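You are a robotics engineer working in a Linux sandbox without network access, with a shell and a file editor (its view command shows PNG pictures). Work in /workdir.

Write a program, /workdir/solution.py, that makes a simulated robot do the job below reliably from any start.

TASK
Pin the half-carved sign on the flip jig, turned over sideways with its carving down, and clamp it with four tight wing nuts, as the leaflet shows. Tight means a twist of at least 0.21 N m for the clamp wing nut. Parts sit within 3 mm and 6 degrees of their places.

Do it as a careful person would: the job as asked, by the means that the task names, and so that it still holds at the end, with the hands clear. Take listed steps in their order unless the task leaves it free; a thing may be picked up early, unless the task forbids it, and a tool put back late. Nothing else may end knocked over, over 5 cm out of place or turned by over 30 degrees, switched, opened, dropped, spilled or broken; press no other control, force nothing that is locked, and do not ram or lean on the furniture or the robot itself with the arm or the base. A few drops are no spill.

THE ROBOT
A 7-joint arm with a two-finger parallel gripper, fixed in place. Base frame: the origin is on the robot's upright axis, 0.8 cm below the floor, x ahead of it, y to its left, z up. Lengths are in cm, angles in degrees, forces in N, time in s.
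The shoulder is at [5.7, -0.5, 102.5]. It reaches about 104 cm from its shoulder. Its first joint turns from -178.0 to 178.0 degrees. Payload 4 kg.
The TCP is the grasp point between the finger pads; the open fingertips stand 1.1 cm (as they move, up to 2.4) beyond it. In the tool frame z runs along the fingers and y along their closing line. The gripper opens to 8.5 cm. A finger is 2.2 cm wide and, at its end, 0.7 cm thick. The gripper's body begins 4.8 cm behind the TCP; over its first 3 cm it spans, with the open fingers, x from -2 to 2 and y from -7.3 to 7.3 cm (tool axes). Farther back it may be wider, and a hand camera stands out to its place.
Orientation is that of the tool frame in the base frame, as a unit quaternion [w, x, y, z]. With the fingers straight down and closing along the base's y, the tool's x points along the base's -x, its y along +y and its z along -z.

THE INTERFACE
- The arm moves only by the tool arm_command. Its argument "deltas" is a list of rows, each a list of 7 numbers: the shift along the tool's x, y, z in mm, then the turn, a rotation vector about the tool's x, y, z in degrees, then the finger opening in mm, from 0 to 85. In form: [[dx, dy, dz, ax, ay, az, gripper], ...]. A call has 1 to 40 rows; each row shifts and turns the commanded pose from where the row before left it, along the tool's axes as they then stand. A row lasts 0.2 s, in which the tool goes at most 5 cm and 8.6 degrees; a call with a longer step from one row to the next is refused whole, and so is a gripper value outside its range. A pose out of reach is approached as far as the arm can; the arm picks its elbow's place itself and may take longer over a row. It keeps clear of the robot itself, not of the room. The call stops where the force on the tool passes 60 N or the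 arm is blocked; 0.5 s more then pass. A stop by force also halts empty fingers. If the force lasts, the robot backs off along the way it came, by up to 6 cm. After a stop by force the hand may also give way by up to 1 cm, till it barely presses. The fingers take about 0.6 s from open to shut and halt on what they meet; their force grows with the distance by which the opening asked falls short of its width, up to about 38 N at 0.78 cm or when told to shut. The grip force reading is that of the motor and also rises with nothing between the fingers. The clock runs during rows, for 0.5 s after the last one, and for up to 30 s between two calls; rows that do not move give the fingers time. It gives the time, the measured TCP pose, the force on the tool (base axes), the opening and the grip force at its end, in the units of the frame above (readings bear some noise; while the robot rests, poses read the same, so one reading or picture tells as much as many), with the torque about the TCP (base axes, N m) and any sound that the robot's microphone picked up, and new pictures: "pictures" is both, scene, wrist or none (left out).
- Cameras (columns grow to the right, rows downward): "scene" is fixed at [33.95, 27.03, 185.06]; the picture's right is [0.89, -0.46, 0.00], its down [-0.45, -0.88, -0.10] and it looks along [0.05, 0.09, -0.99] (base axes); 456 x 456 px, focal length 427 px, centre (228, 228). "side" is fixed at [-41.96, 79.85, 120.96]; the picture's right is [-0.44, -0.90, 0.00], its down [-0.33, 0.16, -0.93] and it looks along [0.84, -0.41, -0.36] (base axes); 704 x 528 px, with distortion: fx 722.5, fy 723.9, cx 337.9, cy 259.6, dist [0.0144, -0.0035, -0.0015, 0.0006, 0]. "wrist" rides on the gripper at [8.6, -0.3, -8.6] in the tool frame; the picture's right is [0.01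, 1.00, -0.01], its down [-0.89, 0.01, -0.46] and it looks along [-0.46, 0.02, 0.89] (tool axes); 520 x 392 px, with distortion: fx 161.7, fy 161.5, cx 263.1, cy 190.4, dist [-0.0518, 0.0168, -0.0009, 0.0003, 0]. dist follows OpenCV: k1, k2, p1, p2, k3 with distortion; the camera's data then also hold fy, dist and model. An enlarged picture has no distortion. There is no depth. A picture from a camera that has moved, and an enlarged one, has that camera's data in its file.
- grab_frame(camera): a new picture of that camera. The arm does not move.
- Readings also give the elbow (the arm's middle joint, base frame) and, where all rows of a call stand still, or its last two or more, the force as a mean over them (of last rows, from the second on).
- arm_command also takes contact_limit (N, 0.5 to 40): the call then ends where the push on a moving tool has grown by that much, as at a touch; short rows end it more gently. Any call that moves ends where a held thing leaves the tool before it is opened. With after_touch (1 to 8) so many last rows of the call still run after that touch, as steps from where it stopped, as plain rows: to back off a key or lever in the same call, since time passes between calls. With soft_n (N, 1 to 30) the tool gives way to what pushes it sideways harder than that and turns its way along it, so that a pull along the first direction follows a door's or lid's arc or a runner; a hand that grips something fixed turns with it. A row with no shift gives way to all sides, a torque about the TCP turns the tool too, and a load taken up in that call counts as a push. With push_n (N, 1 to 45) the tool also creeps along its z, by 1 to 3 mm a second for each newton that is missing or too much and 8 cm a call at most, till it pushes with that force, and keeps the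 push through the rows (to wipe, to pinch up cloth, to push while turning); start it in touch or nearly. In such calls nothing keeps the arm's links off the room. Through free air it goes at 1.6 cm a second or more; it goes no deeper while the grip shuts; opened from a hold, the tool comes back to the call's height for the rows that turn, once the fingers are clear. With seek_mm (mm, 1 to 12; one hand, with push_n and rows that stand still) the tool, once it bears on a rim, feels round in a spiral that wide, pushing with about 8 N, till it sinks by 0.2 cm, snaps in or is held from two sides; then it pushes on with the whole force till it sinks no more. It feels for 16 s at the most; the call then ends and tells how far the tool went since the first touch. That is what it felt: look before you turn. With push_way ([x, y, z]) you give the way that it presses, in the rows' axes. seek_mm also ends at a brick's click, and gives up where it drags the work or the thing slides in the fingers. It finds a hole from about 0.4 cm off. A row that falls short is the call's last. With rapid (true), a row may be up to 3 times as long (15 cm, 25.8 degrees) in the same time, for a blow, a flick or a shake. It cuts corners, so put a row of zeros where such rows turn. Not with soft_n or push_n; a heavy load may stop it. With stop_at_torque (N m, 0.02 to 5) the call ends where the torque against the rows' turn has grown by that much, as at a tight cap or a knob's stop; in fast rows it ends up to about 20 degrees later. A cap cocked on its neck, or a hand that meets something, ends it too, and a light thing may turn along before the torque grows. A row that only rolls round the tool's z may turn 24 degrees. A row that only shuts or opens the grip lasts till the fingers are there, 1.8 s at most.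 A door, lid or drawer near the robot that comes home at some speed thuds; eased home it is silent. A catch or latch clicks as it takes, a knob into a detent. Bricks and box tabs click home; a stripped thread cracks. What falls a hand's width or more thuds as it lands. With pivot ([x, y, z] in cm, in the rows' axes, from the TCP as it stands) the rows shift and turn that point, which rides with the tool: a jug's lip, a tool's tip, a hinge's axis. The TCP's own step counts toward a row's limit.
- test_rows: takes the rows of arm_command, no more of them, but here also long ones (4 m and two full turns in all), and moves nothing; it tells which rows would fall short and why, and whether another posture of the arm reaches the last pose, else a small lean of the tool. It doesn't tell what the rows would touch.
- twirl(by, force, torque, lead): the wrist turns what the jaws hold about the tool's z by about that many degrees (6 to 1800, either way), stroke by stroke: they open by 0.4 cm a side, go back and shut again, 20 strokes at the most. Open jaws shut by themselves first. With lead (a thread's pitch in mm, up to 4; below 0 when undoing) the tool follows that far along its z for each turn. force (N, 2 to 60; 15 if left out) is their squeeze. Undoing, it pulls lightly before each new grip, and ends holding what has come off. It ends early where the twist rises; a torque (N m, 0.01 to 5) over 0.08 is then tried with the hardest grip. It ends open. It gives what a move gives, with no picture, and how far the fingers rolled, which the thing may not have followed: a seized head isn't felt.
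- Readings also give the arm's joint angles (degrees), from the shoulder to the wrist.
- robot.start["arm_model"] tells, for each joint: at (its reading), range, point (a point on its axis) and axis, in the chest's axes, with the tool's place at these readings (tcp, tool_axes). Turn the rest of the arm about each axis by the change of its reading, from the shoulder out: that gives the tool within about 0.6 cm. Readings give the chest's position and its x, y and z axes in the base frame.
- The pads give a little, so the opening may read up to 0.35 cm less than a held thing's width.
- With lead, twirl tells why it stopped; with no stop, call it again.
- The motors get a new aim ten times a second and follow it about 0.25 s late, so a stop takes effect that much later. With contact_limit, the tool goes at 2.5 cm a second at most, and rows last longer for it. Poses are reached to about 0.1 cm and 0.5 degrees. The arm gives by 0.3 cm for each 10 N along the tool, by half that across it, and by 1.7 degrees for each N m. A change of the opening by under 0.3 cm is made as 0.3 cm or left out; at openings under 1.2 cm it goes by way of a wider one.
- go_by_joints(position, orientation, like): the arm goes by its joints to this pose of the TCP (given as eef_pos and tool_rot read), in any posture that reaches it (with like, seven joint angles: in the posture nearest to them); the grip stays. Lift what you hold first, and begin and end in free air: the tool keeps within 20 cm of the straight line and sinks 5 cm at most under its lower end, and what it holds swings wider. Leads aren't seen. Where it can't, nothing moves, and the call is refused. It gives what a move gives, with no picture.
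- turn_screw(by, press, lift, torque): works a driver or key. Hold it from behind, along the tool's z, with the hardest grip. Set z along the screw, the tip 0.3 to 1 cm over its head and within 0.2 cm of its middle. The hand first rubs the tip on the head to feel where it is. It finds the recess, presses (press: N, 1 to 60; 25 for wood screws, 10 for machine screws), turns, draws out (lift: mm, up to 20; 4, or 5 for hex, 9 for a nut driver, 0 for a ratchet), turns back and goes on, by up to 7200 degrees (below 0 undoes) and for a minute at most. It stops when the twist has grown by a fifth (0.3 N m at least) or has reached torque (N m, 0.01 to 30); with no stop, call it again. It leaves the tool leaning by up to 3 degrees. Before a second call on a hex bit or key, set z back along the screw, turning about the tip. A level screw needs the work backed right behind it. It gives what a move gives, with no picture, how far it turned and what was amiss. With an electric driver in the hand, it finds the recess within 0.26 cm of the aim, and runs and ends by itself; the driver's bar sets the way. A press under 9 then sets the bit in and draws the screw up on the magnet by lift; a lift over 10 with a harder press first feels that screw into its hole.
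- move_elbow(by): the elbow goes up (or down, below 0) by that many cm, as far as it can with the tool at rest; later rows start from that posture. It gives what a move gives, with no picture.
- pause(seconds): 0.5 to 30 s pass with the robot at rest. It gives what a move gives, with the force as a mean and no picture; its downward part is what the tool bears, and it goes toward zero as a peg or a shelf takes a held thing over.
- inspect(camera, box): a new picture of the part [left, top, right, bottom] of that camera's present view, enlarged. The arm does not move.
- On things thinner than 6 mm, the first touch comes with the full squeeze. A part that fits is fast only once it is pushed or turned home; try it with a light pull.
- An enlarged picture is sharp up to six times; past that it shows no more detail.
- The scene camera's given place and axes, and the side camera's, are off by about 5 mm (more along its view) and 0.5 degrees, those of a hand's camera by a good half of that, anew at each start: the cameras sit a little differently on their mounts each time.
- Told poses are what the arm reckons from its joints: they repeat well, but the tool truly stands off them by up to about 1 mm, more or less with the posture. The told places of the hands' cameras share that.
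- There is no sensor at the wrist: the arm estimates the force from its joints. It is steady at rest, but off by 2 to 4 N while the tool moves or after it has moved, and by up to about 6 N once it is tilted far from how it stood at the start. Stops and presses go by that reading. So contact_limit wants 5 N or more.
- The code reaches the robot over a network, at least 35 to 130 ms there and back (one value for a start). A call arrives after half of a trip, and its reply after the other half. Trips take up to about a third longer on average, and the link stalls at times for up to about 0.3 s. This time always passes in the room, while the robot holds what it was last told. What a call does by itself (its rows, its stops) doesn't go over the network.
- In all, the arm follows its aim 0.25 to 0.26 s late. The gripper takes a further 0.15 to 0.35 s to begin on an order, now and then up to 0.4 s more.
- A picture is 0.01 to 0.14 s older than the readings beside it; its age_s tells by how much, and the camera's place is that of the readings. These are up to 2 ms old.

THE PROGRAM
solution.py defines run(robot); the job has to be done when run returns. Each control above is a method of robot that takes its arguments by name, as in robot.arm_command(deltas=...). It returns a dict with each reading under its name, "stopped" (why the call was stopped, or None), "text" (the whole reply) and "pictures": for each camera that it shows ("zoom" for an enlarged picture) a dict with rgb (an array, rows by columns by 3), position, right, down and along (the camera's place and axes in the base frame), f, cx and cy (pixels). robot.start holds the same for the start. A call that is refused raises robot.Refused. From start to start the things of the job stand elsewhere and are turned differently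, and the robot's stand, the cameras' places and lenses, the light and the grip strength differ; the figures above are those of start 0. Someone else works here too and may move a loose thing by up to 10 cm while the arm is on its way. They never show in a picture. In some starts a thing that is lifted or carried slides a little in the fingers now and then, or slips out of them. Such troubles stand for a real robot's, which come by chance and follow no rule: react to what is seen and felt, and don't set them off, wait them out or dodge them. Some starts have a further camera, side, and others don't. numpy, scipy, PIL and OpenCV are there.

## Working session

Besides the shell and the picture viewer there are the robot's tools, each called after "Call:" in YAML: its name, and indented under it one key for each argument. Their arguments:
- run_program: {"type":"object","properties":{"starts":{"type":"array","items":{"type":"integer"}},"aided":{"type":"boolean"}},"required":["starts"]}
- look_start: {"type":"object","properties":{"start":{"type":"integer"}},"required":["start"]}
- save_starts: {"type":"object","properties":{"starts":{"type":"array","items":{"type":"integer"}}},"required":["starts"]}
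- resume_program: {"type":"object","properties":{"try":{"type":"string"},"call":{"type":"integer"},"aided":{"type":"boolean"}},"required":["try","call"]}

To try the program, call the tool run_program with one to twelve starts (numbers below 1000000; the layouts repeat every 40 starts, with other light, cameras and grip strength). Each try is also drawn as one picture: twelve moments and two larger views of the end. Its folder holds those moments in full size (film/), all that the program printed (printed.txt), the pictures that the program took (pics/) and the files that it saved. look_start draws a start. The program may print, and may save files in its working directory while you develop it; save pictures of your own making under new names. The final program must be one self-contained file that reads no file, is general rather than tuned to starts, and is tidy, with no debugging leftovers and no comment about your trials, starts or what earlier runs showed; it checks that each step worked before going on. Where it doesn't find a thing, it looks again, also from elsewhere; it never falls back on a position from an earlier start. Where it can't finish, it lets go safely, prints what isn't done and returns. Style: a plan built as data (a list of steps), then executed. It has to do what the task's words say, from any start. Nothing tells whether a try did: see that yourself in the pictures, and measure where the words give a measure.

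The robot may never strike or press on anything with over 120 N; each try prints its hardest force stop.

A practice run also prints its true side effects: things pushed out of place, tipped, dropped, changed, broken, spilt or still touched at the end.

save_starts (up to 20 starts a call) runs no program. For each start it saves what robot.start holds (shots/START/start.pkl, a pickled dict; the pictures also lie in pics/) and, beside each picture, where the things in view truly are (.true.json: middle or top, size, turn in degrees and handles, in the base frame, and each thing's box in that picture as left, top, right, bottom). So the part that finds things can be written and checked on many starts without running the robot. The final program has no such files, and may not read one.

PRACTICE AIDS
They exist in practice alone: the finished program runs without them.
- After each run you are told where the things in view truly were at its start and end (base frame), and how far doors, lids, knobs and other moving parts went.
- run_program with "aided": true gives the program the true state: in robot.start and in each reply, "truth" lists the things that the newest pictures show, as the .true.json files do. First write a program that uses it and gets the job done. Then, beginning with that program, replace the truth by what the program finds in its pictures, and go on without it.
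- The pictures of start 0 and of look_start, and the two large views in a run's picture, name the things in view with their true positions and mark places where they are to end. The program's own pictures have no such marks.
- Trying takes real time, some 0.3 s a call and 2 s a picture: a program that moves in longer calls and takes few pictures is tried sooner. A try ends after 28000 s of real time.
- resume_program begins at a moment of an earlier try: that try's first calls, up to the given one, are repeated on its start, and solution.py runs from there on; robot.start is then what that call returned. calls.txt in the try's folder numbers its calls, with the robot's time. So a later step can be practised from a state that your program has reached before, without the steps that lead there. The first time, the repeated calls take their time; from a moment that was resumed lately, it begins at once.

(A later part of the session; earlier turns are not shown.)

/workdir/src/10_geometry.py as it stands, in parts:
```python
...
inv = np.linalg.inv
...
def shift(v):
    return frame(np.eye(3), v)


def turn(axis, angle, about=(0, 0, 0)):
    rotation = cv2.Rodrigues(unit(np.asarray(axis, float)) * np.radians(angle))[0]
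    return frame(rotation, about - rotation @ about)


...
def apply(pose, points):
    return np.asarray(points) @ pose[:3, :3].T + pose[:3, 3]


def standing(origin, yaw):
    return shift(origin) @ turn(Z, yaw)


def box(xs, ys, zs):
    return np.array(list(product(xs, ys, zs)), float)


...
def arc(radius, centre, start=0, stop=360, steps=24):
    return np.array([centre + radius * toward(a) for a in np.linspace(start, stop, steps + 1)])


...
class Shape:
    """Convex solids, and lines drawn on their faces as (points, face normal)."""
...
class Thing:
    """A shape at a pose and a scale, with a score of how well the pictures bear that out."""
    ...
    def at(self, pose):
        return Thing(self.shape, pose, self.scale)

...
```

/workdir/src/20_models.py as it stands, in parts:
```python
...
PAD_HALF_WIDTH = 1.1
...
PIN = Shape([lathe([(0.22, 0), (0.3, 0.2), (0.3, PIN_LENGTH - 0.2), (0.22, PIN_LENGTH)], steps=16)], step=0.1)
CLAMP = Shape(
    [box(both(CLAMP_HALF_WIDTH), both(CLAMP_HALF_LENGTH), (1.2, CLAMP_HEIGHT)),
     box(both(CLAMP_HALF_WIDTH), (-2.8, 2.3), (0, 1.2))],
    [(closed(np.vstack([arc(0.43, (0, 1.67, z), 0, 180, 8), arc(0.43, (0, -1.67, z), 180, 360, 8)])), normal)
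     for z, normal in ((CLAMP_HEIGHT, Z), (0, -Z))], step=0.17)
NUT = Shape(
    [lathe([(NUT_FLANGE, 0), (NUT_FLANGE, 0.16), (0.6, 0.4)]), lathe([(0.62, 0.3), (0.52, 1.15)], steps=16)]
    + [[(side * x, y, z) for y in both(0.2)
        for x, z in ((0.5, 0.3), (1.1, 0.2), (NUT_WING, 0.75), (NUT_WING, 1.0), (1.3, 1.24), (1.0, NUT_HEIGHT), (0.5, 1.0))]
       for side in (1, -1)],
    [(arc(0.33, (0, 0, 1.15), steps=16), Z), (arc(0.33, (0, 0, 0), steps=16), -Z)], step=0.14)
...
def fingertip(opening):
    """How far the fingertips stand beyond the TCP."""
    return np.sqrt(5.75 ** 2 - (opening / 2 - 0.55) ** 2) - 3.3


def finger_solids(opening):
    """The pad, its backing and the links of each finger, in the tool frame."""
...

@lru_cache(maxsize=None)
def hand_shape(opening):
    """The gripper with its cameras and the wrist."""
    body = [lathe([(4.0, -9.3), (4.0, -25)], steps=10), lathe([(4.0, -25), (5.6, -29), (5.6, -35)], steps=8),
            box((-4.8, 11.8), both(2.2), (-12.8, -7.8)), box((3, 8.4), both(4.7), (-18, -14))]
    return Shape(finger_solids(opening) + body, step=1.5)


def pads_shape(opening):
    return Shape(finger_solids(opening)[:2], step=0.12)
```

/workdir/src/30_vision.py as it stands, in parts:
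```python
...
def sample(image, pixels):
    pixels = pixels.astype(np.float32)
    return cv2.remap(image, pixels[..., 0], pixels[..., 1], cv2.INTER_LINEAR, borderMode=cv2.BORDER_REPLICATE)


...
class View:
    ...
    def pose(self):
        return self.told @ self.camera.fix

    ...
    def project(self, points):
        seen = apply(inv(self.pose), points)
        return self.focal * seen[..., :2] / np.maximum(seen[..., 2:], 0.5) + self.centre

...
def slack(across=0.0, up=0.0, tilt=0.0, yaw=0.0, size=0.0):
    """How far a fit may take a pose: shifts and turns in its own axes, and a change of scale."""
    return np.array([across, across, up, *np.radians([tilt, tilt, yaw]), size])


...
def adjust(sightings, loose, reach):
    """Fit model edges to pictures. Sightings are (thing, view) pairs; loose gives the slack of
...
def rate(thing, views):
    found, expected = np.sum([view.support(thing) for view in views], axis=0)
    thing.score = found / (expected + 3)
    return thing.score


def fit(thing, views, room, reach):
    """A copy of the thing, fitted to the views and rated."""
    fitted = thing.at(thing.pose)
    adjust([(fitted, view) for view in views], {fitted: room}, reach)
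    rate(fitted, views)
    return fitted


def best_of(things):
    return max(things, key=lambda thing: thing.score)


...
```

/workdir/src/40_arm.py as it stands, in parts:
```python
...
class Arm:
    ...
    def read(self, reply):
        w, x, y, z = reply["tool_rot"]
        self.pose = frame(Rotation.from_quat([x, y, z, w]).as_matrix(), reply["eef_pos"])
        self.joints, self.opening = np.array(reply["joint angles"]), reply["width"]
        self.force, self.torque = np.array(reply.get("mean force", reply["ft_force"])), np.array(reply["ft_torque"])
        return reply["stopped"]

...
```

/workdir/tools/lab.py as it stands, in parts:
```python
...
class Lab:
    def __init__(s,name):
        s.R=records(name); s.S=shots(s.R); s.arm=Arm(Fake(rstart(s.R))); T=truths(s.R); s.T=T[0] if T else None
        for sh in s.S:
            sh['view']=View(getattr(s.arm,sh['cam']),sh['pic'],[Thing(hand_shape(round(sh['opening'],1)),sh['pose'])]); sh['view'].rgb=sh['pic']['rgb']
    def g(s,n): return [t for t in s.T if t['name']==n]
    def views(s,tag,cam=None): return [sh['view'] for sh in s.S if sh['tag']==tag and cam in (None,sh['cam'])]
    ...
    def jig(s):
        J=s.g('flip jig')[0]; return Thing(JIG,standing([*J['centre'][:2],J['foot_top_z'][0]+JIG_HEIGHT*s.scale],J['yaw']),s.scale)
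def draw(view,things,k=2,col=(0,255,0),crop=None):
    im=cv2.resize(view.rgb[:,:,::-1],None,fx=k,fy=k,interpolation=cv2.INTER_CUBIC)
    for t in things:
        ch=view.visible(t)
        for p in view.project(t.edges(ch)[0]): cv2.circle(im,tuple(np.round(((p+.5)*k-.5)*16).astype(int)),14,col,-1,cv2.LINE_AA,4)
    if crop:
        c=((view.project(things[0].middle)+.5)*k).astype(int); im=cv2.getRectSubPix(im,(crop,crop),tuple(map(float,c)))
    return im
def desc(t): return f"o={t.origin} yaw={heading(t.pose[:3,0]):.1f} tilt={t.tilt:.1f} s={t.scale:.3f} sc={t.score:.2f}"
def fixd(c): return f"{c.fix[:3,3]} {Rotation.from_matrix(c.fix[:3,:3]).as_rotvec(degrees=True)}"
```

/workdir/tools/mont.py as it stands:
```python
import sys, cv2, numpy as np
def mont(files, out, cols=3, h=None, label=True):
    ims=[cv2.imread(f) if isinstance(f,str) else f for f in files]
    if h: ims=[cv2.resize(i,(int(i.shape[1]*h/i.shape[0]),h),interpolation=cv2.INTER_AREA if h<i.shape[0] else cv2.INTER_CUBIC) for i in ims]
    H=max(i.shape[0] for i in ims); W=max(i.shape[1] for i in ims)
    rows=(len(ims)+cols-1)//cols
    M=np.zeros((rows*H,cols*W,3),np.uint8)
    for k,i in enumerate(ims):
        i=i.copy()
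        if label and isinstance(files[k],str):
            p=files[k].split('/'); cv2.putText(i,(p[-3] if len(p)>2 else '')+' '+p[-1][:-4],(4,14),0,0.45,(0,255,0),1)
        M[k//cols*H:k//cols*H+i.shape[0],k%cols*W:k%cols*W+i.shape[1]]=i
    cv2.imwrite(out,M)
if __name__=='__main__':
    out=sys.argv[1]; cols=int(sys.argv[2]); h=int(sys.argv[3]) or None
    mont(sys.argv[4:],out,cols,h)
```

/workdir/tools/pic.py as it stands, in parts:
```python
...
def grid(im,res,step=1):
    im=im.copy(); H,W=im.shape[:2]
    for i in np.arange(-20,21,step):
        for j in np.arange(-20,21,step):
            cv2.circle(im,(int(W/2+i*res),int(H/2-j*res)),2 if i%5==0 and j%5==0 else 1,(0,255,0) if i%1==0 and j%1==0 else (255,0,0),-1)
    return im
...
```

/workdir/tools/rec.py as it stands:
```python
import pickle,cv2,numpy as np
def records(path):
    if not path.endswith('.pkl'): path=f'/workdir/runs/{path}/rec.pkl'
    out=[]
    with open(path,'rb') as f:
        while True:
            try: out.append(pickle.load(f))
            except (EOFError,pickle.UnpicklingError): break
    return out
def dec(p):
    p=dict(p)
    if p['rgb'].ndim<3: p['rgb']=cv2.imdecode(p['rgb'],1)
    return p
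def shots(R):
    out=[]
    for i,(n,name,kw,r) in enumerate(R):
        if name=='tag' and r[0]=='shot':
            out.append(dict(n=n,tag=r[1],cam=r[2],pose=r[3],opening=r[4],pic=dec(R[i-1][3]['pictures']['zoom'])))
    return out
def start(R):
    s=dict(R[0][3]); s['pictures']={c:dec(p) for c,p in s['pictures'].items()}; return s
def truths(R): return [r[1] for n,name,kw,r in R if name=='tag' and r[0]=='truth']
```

View /workdir/view/a.png

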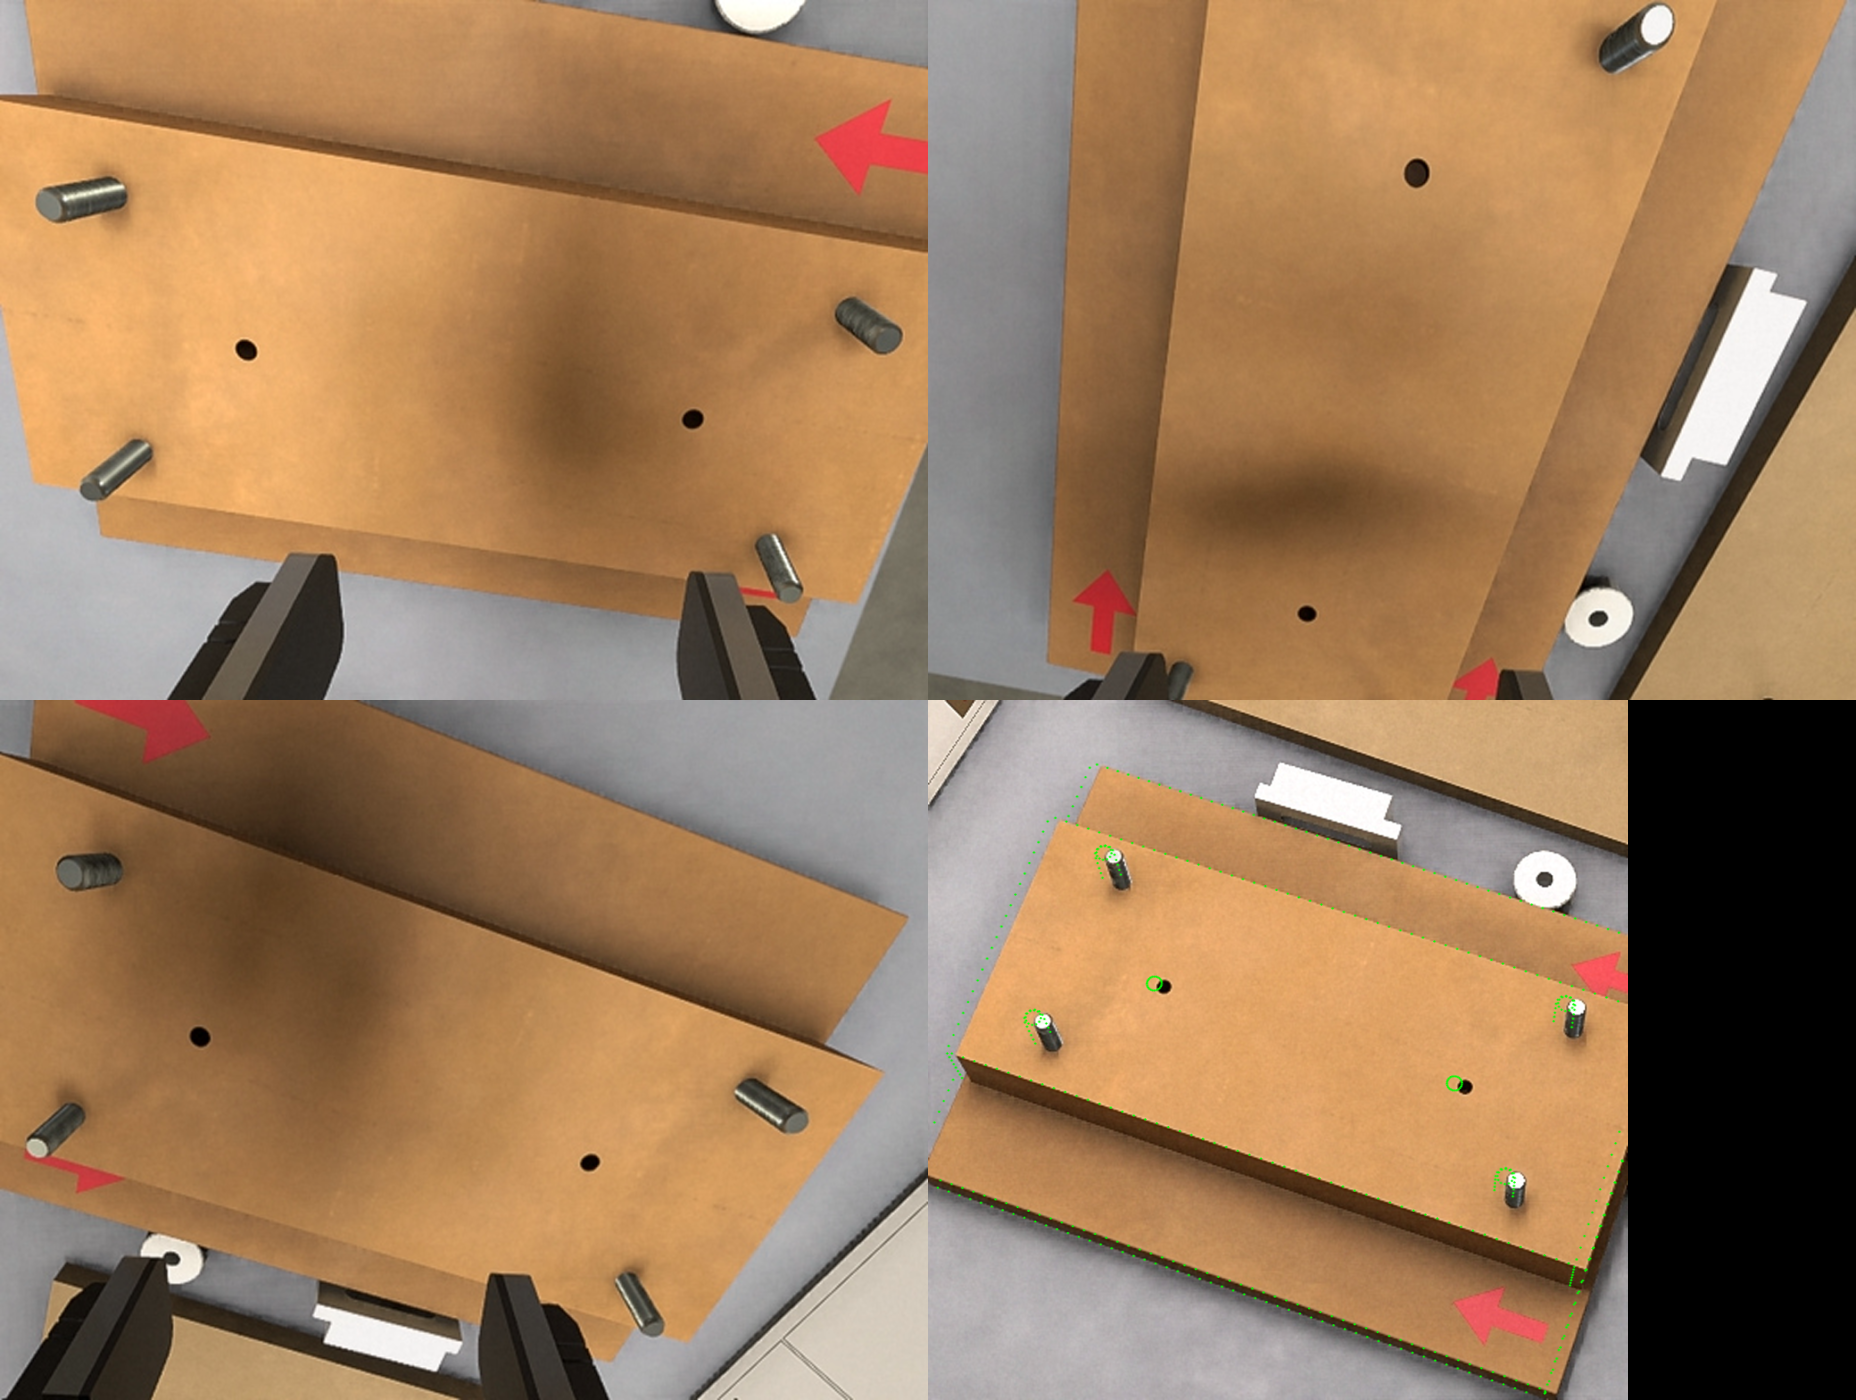

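```bash
cd /workdir && python3 - <<'EOF'
import re
p='src/20_models.py'; s=open(p).read()
s=s.replace('''def pads_shape(opening):''','''@lru_cache(maxsize=None)
def fingers_shape(opening):
    return Shape(finger_solids(opening), step=1.5)


def pads_shape(opening):''')
open(p,'w').write(s)
p='tools/lab.py'; s=open(p).read()
s=s.replace("Thing(hand_shape(round(sh['opening'],1)),sh['pose'])","Thing((hand_shape if sh['cam']=='scene' else fingers_shape)(round(sh['opening'],1)),sh['pose'])")
open(p,'w').write(s)
EOF
python3 - <<'EOF'
exec(open('/workdir/tools/lab.py').read())
t=time.time(); hand_shape(3.3); print(time.time()-t)
for s in (7,10,16,44,47,52,9,4):
    L=Lab(f'008_start{s}'); j=L.jig(); print(s,'true',desc(j))
    V=L.views('jigw'); t=time.time()
    adjust([(j,v) for v in V],{j:slack(1,1,0.2,2,.03),L.arm.wrist:L.arm.wrist.doubt},.5)
    rate(j,V); print('   fit ',desc(j),fixd(L.arm.wrist),round(time.time()-t,2))
    adjust([(j,v) for v in V],{j:slack(1,1,0.2,2,.03),L.arm.wrist:L.arm.wrist.doubt},.5)
    rate(j,V); print('   fit ',desc(j),fixd(L.arm.wrist),round(time.time()-t,2))
P=L.views('pads')[0]; sh=[s for s in L.S if s['tag']=='pads'][0]; P.screens=[]
mont([draw(v,[j]) for v in V]+[draw(P,[Thing(Shape(finger_solids(sh['opening']),step=.1),sh['pose'])])],'view/a.png',2,700)
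EOF
```

```text
0.00997614860534668
7 true o=[50.3  28.3  78.68] yaw=-46.0 tilt=0.0 s=0.943 sc=0.00
   fit  o=[50.319 28.364 78.387] yaw=-45.7 tilt=0.1 s=0.938 sc=0.81 [-0.117 -0.133 -0.172] [ 0.066  0.013 -0.001] 0.05
   fit  o=[50.323 28.367 78.296] yaw=-45.7 tilt=0.1 s=0.941 sc=0.81 [-0.122 -0.163 -0.17 ] [ 0.067  0.029 -0.028] 0.1
10 true o=[38.1  41.7  79.32] yaw=-39.0 tilt=0.0 s=1.021 sc=0.00
   fit  o=[38.189 41.733 79.136] yaw=-38.5 tilt=0.2 s=1.023 sc=0.78 [-0.155  0.157  0.169] [ 0.111 -0.213 -0.046] 0.05
   fit  o=[38.186 41.731 79.109] yaw=-38.5 tilt=0.2 s=1.022 sc=0.78 [-0.152  0.143  0.222] [ 0.112 -0.219 -0.039] 0.1
16 true o=[39.3 31.3 79. ] yaw=109.0 tilt=0.0 s=0.982 sc=0.00
   fit  o=[39.376 31.308 78.829] yaw=108.9 tilt=0.0 s=0.992 sc=0.79 [-0.181  0.311  0.271] [ 0.453  0.001 -0.002] 0.05
   fit  o=[39.376 31.308 78.826] yaw=108.9 tilt=0.0 s=0.991 sc=0.79 [-0.182  0.329  0.277] [ 0.499  0.005 -0.007] 0.1
44 true o=[41.4  38.4  80.94] yaw=-54.0 tilt=0.0 s=1.079 sc=0.00
   fit  o=[41.494 38.586 81.   ] yaw=-54.1 tilt=0.1 s=1.081 sc=0.54 [-0.217  0.054  0.049] [ 0.204 -0.203 -0.063] 0.04
   fit  o=[41.305 38.404 81.11 ] yaw=-54.2 tilt=0.2 s=1.080 sc=0.82 [-0.596  0.017 -0.093] [ 0.085 -0.098  0.042] 0.09
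47 true o=[50.3  28.3  78.68] yaw=-46.0 tilt=0.0 s=0.943 sc=0.00
   fit  o=[50.272 28.329 78.676] yaw=-45.7 tilt=0.1 s=0.947 sc=0.82 [-0.01  -0.068 -0.002] [-0.243  0.093  0.089] 0.05
   fit  o=[50.279 28.334 78.599] yaw=-45.7 tilt=0.1 s=0.950 sc=0.81 [-0.014 -0.108 -0.017] [-0.282  0.104  0.107] 0.1
52 true o=[43.9  33.8  78.88] yaw=-37.0 tilt=0.0 s=1.032 sc=0.00
   fit  o=[43.926 33.75  78.962] yaw=-37.5 tilt=0.1 s=1.035 sc=0.84 [-0.135  0.077  0.096] [ 0.37  -0.258 -0.136] 0.05
   fit  o=[43.923 33.749 78.978] yaw=-37.5 tilt=0.1 s=1.034 sc=0.84 [-0.128  0.095  0.108] [ 0.405 -0.272 -0.156] 0.09
9 true o=[26.3  54.1  79.24] yaw=-35.0 tilt=0.0 s=1.025 sc=0.00
   fit  o=[26.318 54.083 79.298] yaw=-35.5 tilt=0.1 s=1.020 sc=0.80 [-0.125 -0.235 -0.026] [0.44  0.124 0.044] 0.05
   fit  o=[26.314 54.077 79.227] yaw=-35.6 tilt=0.0 s=1.020 sc=0.81 [-0.136 -0.286  0.006] [0.37  0.144 0.076] 0.1
4 true o=[41.4  38.4  80.94] yaw=-54.0 tilt=0.0 s=1.079 sc=0.00
   fit  o=[41.346 38.374 81.178] yaw=-54.4 tilt=0.2 s=1.083 sc=0.82 [-0.031  0.014 -0.046] [0.021 0.215 0.076] 0.05
   fit  o=[41.347 38.377 81.26 ] yaw=-54.4 tilt=0.2 s=1.084 sc=0.82 [-0.045  0.051 -0.137] [0.016 0.24  0.073] 0.09
```

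View /workdir/view/a.png

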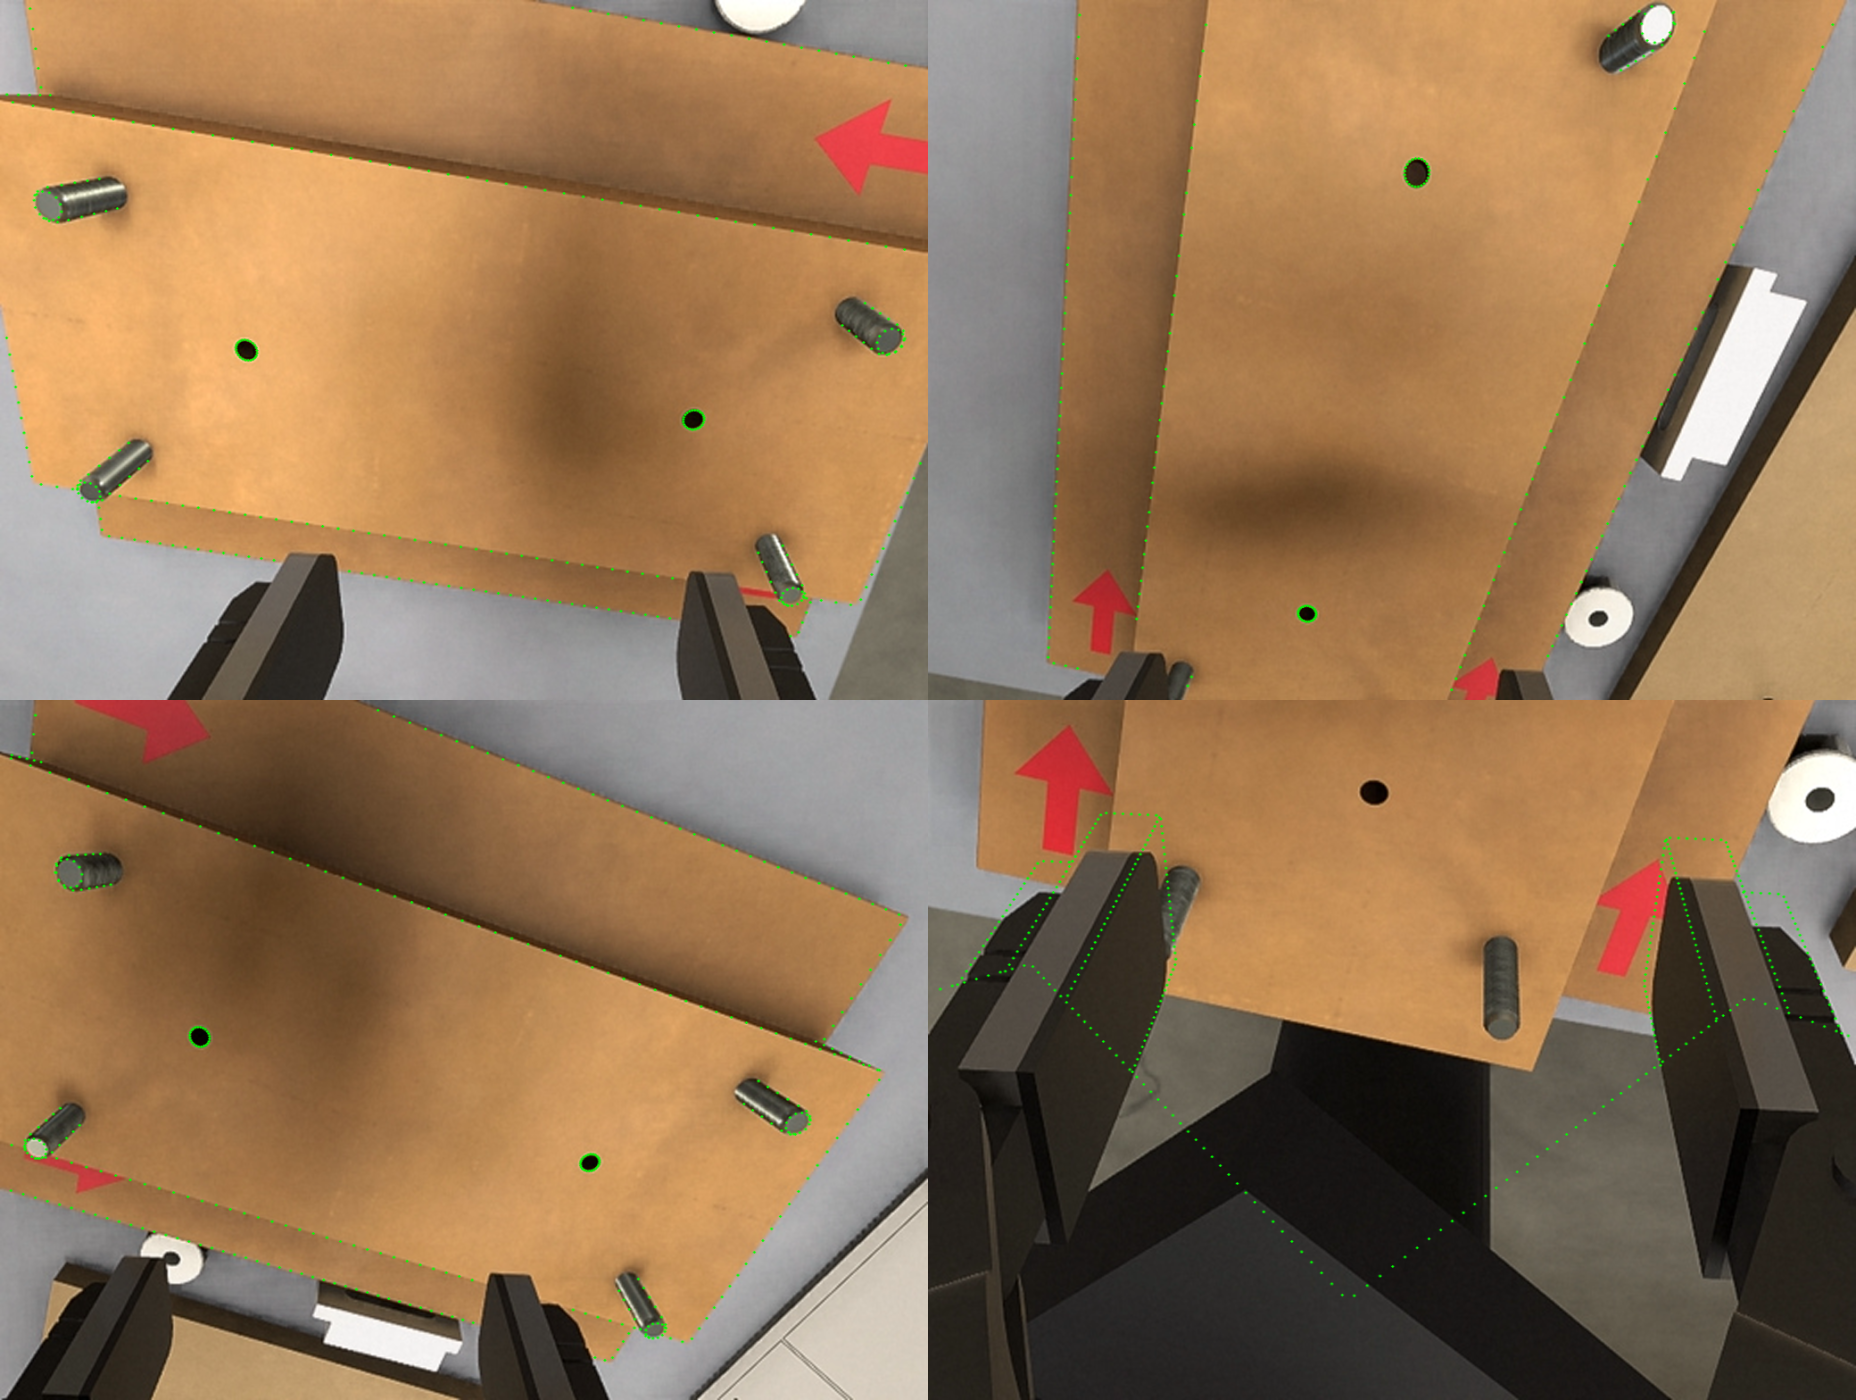

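```bash
cd /workdir && python3 - <<'EOF'
exec(open('/workdir/tools/lab.py').read())
from pic import grid
ims=[]
for s in (7,16,47,9):
    L=Lab(f'008_start{s}'); j=L.jig()
    V=L.views('jigw')
    for k in range(2): adjust([(j,v) for v in V],{j:slack(1,0.02,0.05,2,.001),L.arm.wrist:L.arm.wrist.doubt},.5)
    rate(j,V); print(s,desc(j),fixd(L.arm.wrist))
    P=L.views('pads')[0]; sh=[s for s in L.S if s['tag']=='pads'][0]; o=sh['opening']/2; print(o)
    res=90
    def orth(c,ex,ey,w,h):
        A,B=np.meshgrid((np.arange(int(w*res))+.5)/res-w/2,h/2-(np.arange(int(h*res))+.5)/res)
        im=sample(P.rgb[:,:,::-1].copy(),P.project(apply(sh['pose'],np.array(c)+A[...,None]*ex+B[...,None]*ey)))
        return grid((255*(im/255.)**.55).astype(np.uint8),res,.5)
    ims.append(np.hstack([orth((1.1,-o,0),Y,Z,2.4,6),orth((0,-o,0),-X,Z,3,6),orth((0,o,0),X,Z,3,6),orth((1.1,o,0),Y,Z,2.4,6)]))
mont(ims,'view/a.png',2,None)
EOF
```

```text
7 o=[50.329 28.373 78.679] yaw=-45.7 tilt=0.0 s=0.943 sc=0.82 [-0.127 -0.02  -0.566] [ 0.049  0.045 -0.022]
3.02
16 o=[39.362 31.296 79.   ] yaw=108.9 tilt=0.0 s=0.982 sc=0.79 [-0.183  0.37   0.338] [ 0.487  0.006 -0.007]
3.015
47 o=[50.264 28.322 78.68 ] yaw=-45.7 tilt=0.0 s=0.943 sc=0.81 [-0.009 -0.084  0.096] [-0.253  0.097  0.105]
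3.025
9 o=[26.318 54.085 79.24 ] yaw=-35.6 tilt=0.0 s=1.025 sc=0.81 [-0.137 -0.279 -0.109] [0.37  0.143 0.075]
3.0
```

View /workdir/view/a.png

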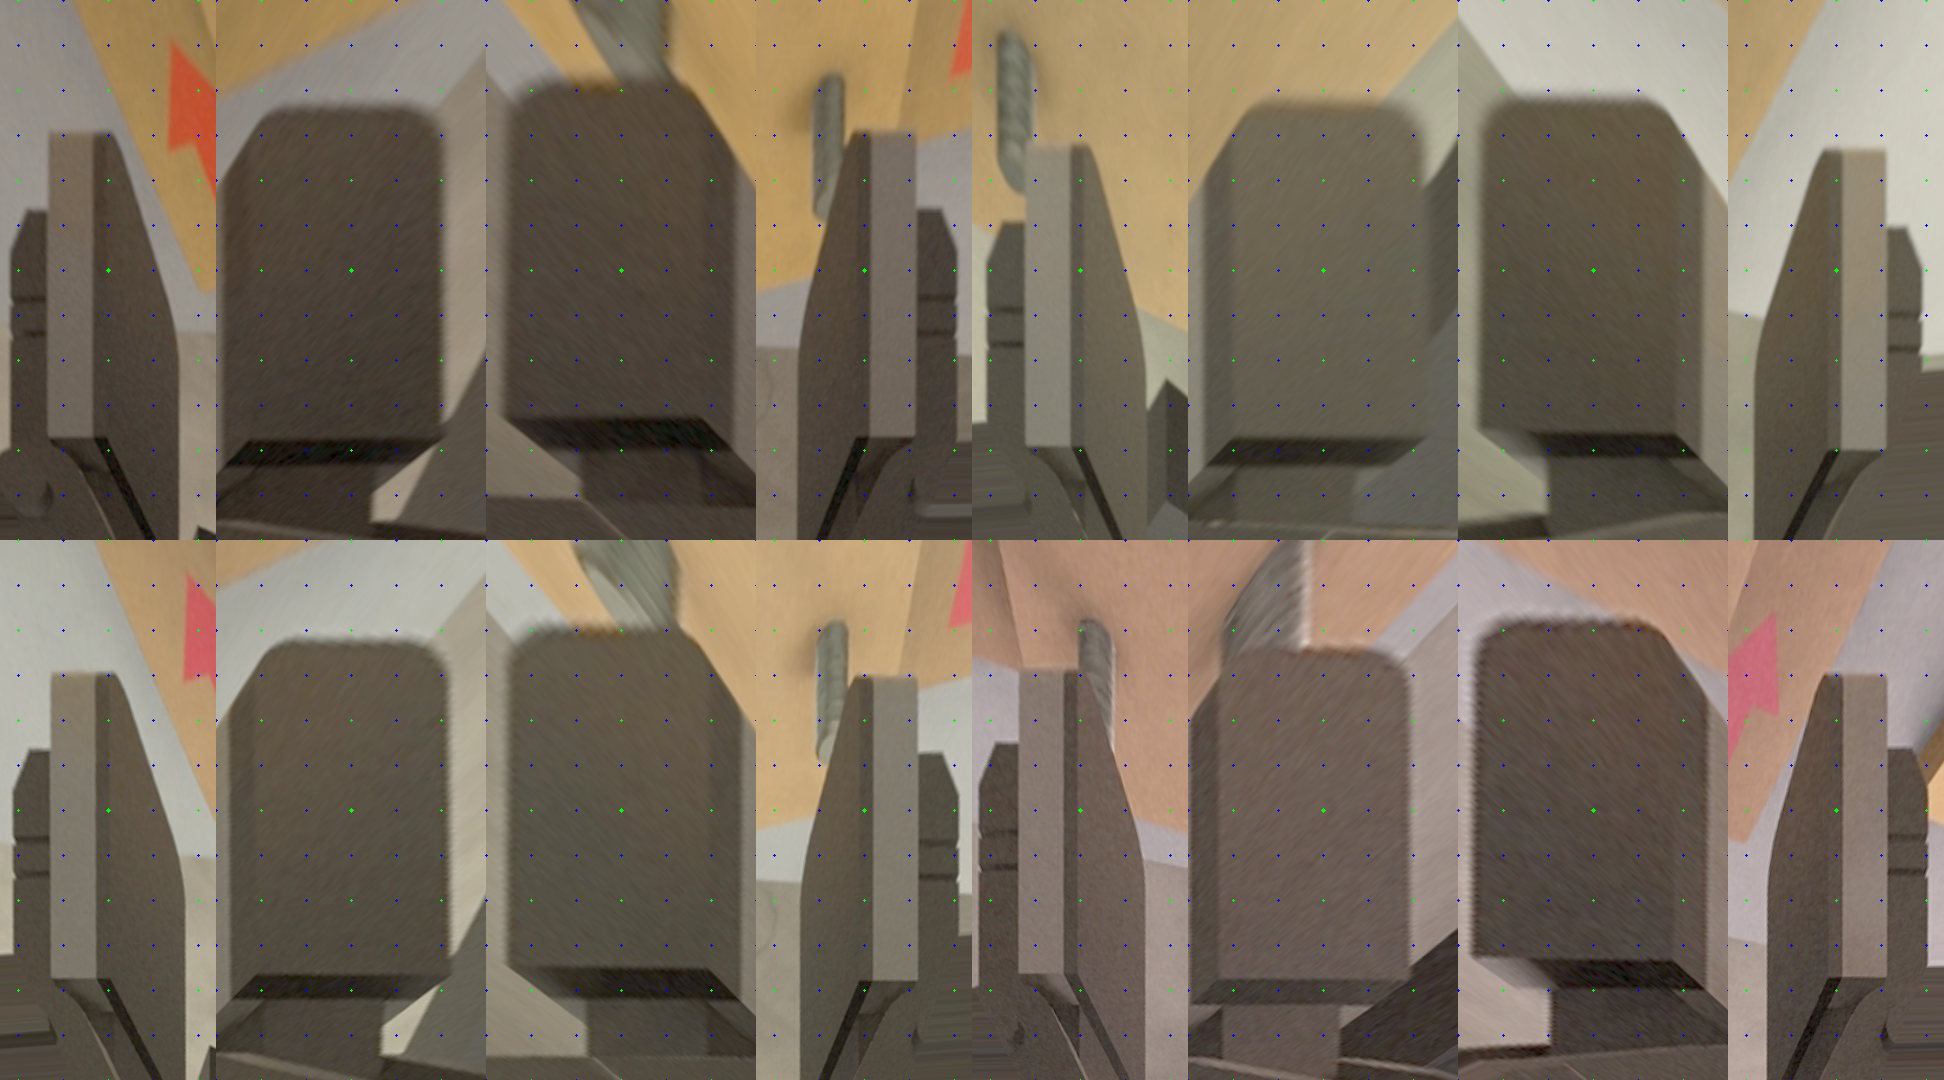

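```bash
cd /workdir && python3 - <<'EOF'
p='src/20_models.py'; s=open(p).read()
s=s[:s.index('def pads_shape')]+'''def pads_shape(opening):
    """The two finger pads in detail, as a mark for the hand camera."""
    tip, inner = fingertip(opening), opening / 2
    corner = arc(0.55, (PAD_HALF_WIDTH - 0.55, tip - 0.55, 0), 0, 90, 5)[:, :2]
    outline = [(side * x, z) for x, z in (*corner, (PAD_HALF_WIDTH, tip - 3.75)) for side in (1, -1)]
    return Shape([[(x, side * y, z) for x, z in outline for y in (inner, inner + 0.65)] for side in (1, -1)],
                 [(box([PAD_HALF_WIDTH], [side * (inner + 0.15)], (tip - 3.75, tip - 0.55)), X) for side in (1, -1)],
                 step=0.15)


'''
open(p,'w').write(s)
EOF
python3 - <<'EOF'
exec(open('/workdir/tools/lab.py').read())
ims=[]
for s in (7,47,10,16,52,9,44,4):
    L=Lab(f'008_start{s}'); j=L.jig(); t=L.jig()
    V=L.views('jigw')
    P=L.views('pads')[0]; sh=[s for s in L.S if s['tag']=='pads'][0]; P.screens=[]
    op=np.mean([s['opening'] for s in L.S if s['cam']=='wrist'])
    pads=Thing(pads_shape(op),sh['pose'])
    for k in range(3):
        adjust([(j,v) for v in V]+[(pads,P)]*(k>0),{j:slack(1,1,0.1,2,.03),L.arm.wrist:L.arm.wrist.doubt},.5 if k<2 else .2)
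    rate(j,V); print(s,round(op,3),j.origin-t.origin,f'{j.scale-t.scale:.4f} {j.tilt:.2f} {j.score:.2f} {rate(pads,[P]):.2f}',fixd(L.arm.wrist))
    ims.append(draw(P,[pads]))
mont(ims[:4],'view/a.png',2,600)
EOF
```

```text
7 6.034 [ 0.041  0.071 -0.01 ] 0.0044 0.11 0.81 0.76 [-0.028 -0.034 -0.657] [ 0.015 -0.177  0.071]
47 6.036 [-0.034  0.036 -0.012] 0.0025 0.11 0.81 0.79 [-0.02  -0.127  0.034] [-0.375  0.162 -0.145]
10 6.033 [0.077 0.021 0.218] -0.0063 0.18 0.78 0.83 [-0.23   0.205 -0.007] [-0.124 -0.069  0.064]
16 6.024 [ 0.075  0.017 -0.259] 0.0127 0.03 0.79 0.78 [-0.179  0.264  0.274] [ 0.402  0.033 -0.2  ]
52 6.028 [ 0.025 -0.045 -0.134] 0.0049 0.12 0.83 0.83 [-0.19  -0.04   0.233] [ 0.32  -0.15  -0.201]
9 6.026 [ 0.013 -0.003 -0.001] 0.0047 0.06 0.80 0.81 [-0.091 -0.34  -0.227] [ 0.219  0.053 -0.209]
44 6.014 [-0.093 -0.019  0.117] -0.0115 0.04 0.79 0.54 [-0.384 -0.033  0.225] [ 0.136 -0.652  0.166]
4 6.02 [-0.05  -0.013 -0.148] 0.0111 0.16 0.82 0.80 [-0.075 -0.191  0.138] [-0.097  0.362 -0.039]
```

View /workdir/view/a.png

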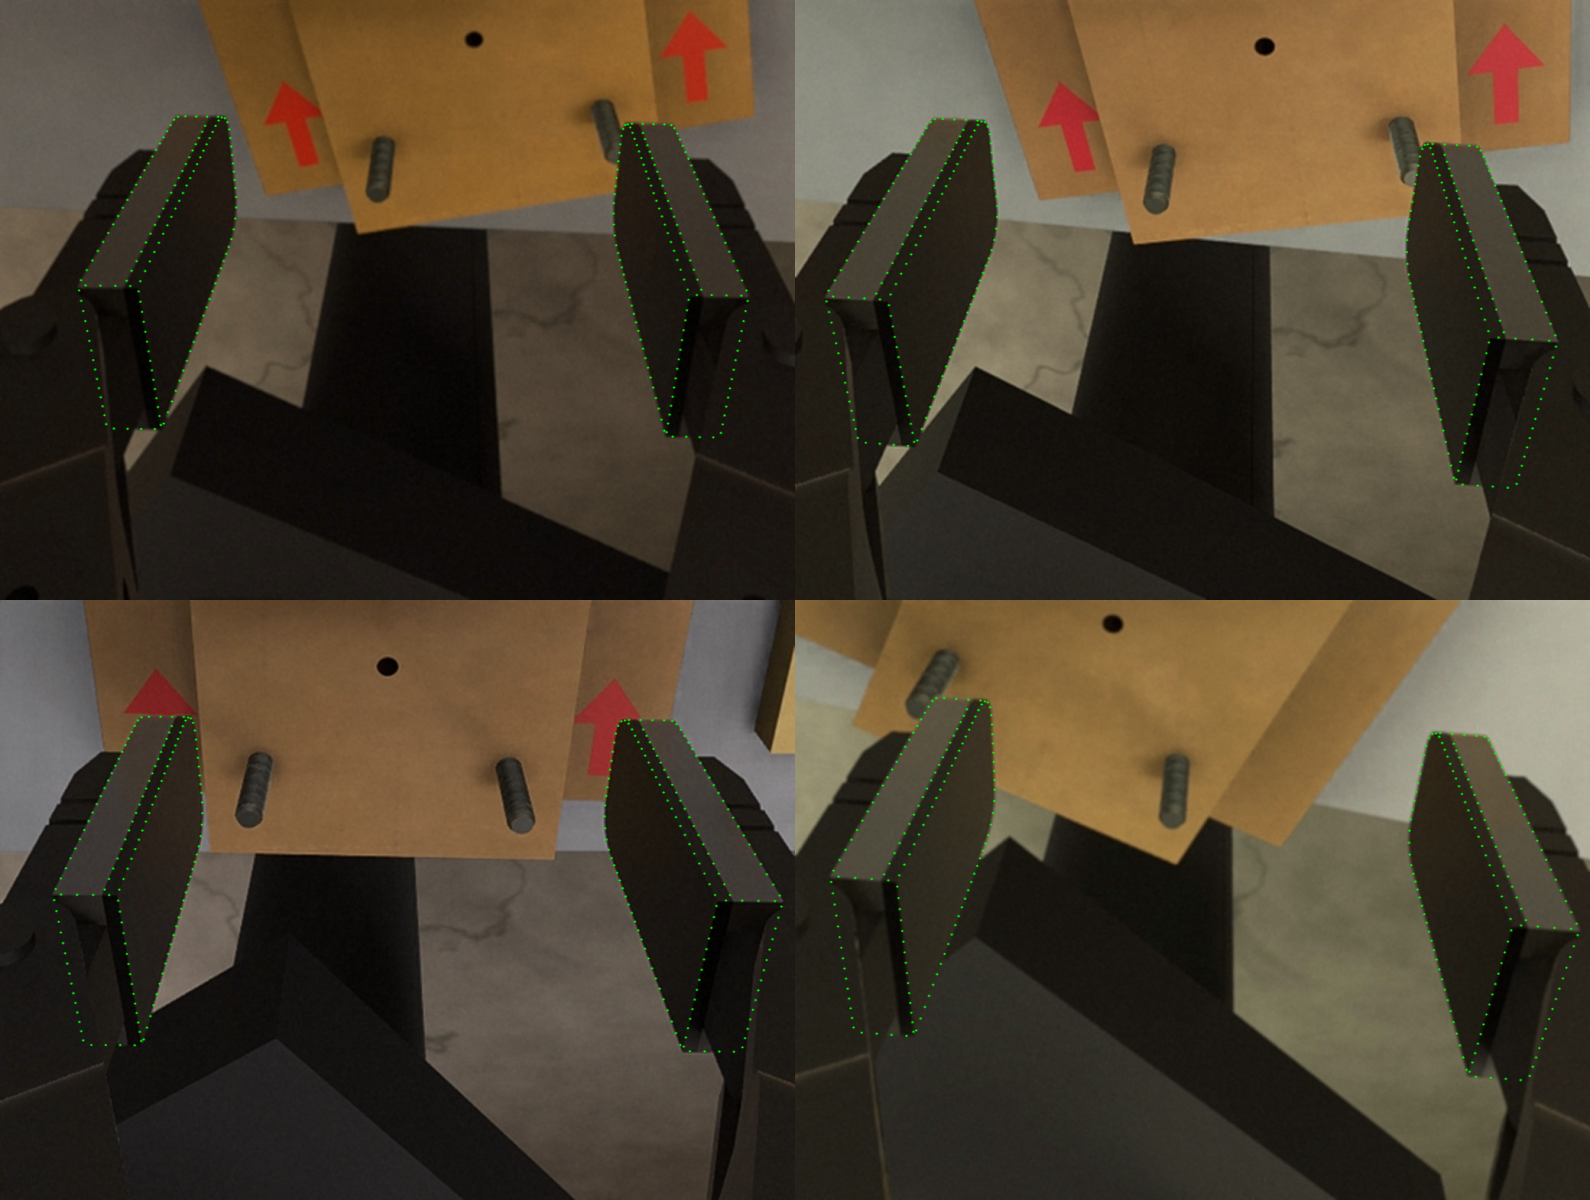

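```bash
cd /workdir && cat >> tools/lab.py <<'EOF'
def calib(L):
    j=L.jig(); V=L.views('jigw'); w=L.arm.wrist
    P=L.views('pads')[0]; sh=[s for s in L.S if s['tag']=='pads'][0]; P.screens=[]
    pads=Thing(pads_shape(6.025),sh['pose']); res=[]
    for a,b in product((-.4,0,.4),repeat=2):
        w.fix=shift((a,b,0)); adjust([(pads,P)],{w:w.doubt},.25); res.append((rate(pads,[P]),w.fix))
    w.fix=max(res,key=lambda r:r[0])[1]
    for k in range(3): adjust([(j,v) for v in V]+[(pads,P)],{j:slack(1,1,0.1,2,.0001),w:w.doubt},.4 if k<2 else .2)
    W=L.views('jig'); js=best_of([fit(j.at(shift((a,b,0))@j.pose),W,slack(1,1,1,2),.6) for a,b in product((-1,0,1),repeat=2)])
    L.arm.scene.fix=inv(W[0].told)@j.pose@inv(js.pose)@W[0].told
    L.J=j; return j
def guess(L,t):
    sh={'toe clamp':CLAMP,'clamp wing nut':NUT,'dowel pin':PIN}[t['name']]
    th=Thing(sh,standing(np.zeros(3),t['yaw']),L.scale); th.pose=shift(t['centre']-th.middle)@th.pose; return th
EOF
python3 - <<'EOF'
exec(open('/workdir/tools/lab.py').read())
ims=[]
for s in (4,47,9):
    L=Lab(f'008_start{s}'); j=calib(L); print(s,j.origin-L.jig().origin,fixd(L.arm.wrist),fixd(L.arm.scene))
    seen=set()
    for t in L.g('toe clamp')+L.g('clamp wing nut')+L.g('dowel pin'):
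        V=L.views(t,'wrist')
        if not V or t['tilt']: continue
        g=guess(L,t); F=[fit(g.at(g.pose@turn(Z,a)),V,slack(.5,.3,.5 if g.shape is not PIN else 3,5),.25) for a in (0,180)]
        b=best_of(F); print('  ',t['name'],[round(f.score,2) for f in F],b.middle-t['centre'],round(b.tilt,1))
        if t['name'] not in seen: ims+=[draw(v,[b],k=1.2 if g.shape is CLAMP else 2.2,crop=420) for v in V]
        seen.add(t['name'])
mont([ims[i] for i in (0,2,3,4,6,8,9,10,12,14,15,17)],'view/a.png',4,None)
EOF
```

```text
4 [-0.062 -0.025  0.069] [-0.072 -0.25   0.148] [-0.406  0.341 -0.064] [-0.544 -1.273 -0.139] [-0.338 -0.298 -0.018]
   toe clamp [np.float64(0.83), np.float64(0.86)] [-0.073  0.006 -0.06 ] 0.3
   clamp wing nut [np.float64(0.33), np.float64(0.33)] [ 0.04   0.003 -0.133] 0.1
   dowel pin [np.float64(0.66), np.float64(0.66)] [-0.047  0.037  0.017] 0.0
   dowel pin [np.float64(0.67), np.float64(0.67)] [-0.063 -0.025  0.001] 0.3
47 [-0.038  0.033  0.031] [-0.017 -0.129  0.054] [-0.403  0.153 -0.13 ] [-0.724 -1.136 -0.711] [-0.283  0.421 -0.374]
   toe clamp [np.float64(0.83), np.float64(0.85)] [-0.022  0.075  0.04 ] 0.4
   toe clamp [np.float64(0.82), np.float64(0.83)] [0.021 0.077 0.056] 0.4
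   clamp wing nut [np.float64(0.31), np.float64(0.31)] [-0.043 -0.016 -0.055] 0.3
   clamp wing nut [np.float64(0.26), np.float64(0.26)] [ 0.029 -0.004 -0.076] 0.2
   dowel pin [np.float64(0.58), np.float64(0.58)] [-0.031  0.009 -0.027] 0.2
   dowel pin [np.float64(0.63), np.float64(0.63)] [ 0.07  -0.021  0.048] 0.1
9 [ 0.01  -0.01   0.092] [-0.087 -0.359 -0.215] [ 0.1    0.036 -0.193] [-0.16  -0.292 -0.157] [-0.198 -0.18  -0.018]
   toe clamp [np.float64(0.84), np.float64(0.86)] [0.051 0.041 0.07 ] 0.4
   toe clamp [np.float64(0.84), np.float64(0.85)] [-0.001  0.005  0.091] 0.2
   clamp wing nut [np.float64(0.32), np.float64(0.32)] [ 0.028 -0.016 -0.08 ] 0.4
   clamp wing nut [np.float64(0.35), np.float64(0.35)] [ 0.009 -0.019 -0.125] 0.3
   dowel pin [np.float64(0.73), np.float64(0.73)] [ 0.04  -0.025 -0.015] 0.0
   dowel pin [np.float64(0.69), np.float64(0.69)] [ 0.031 -0.03  -0.058] 0.2
```

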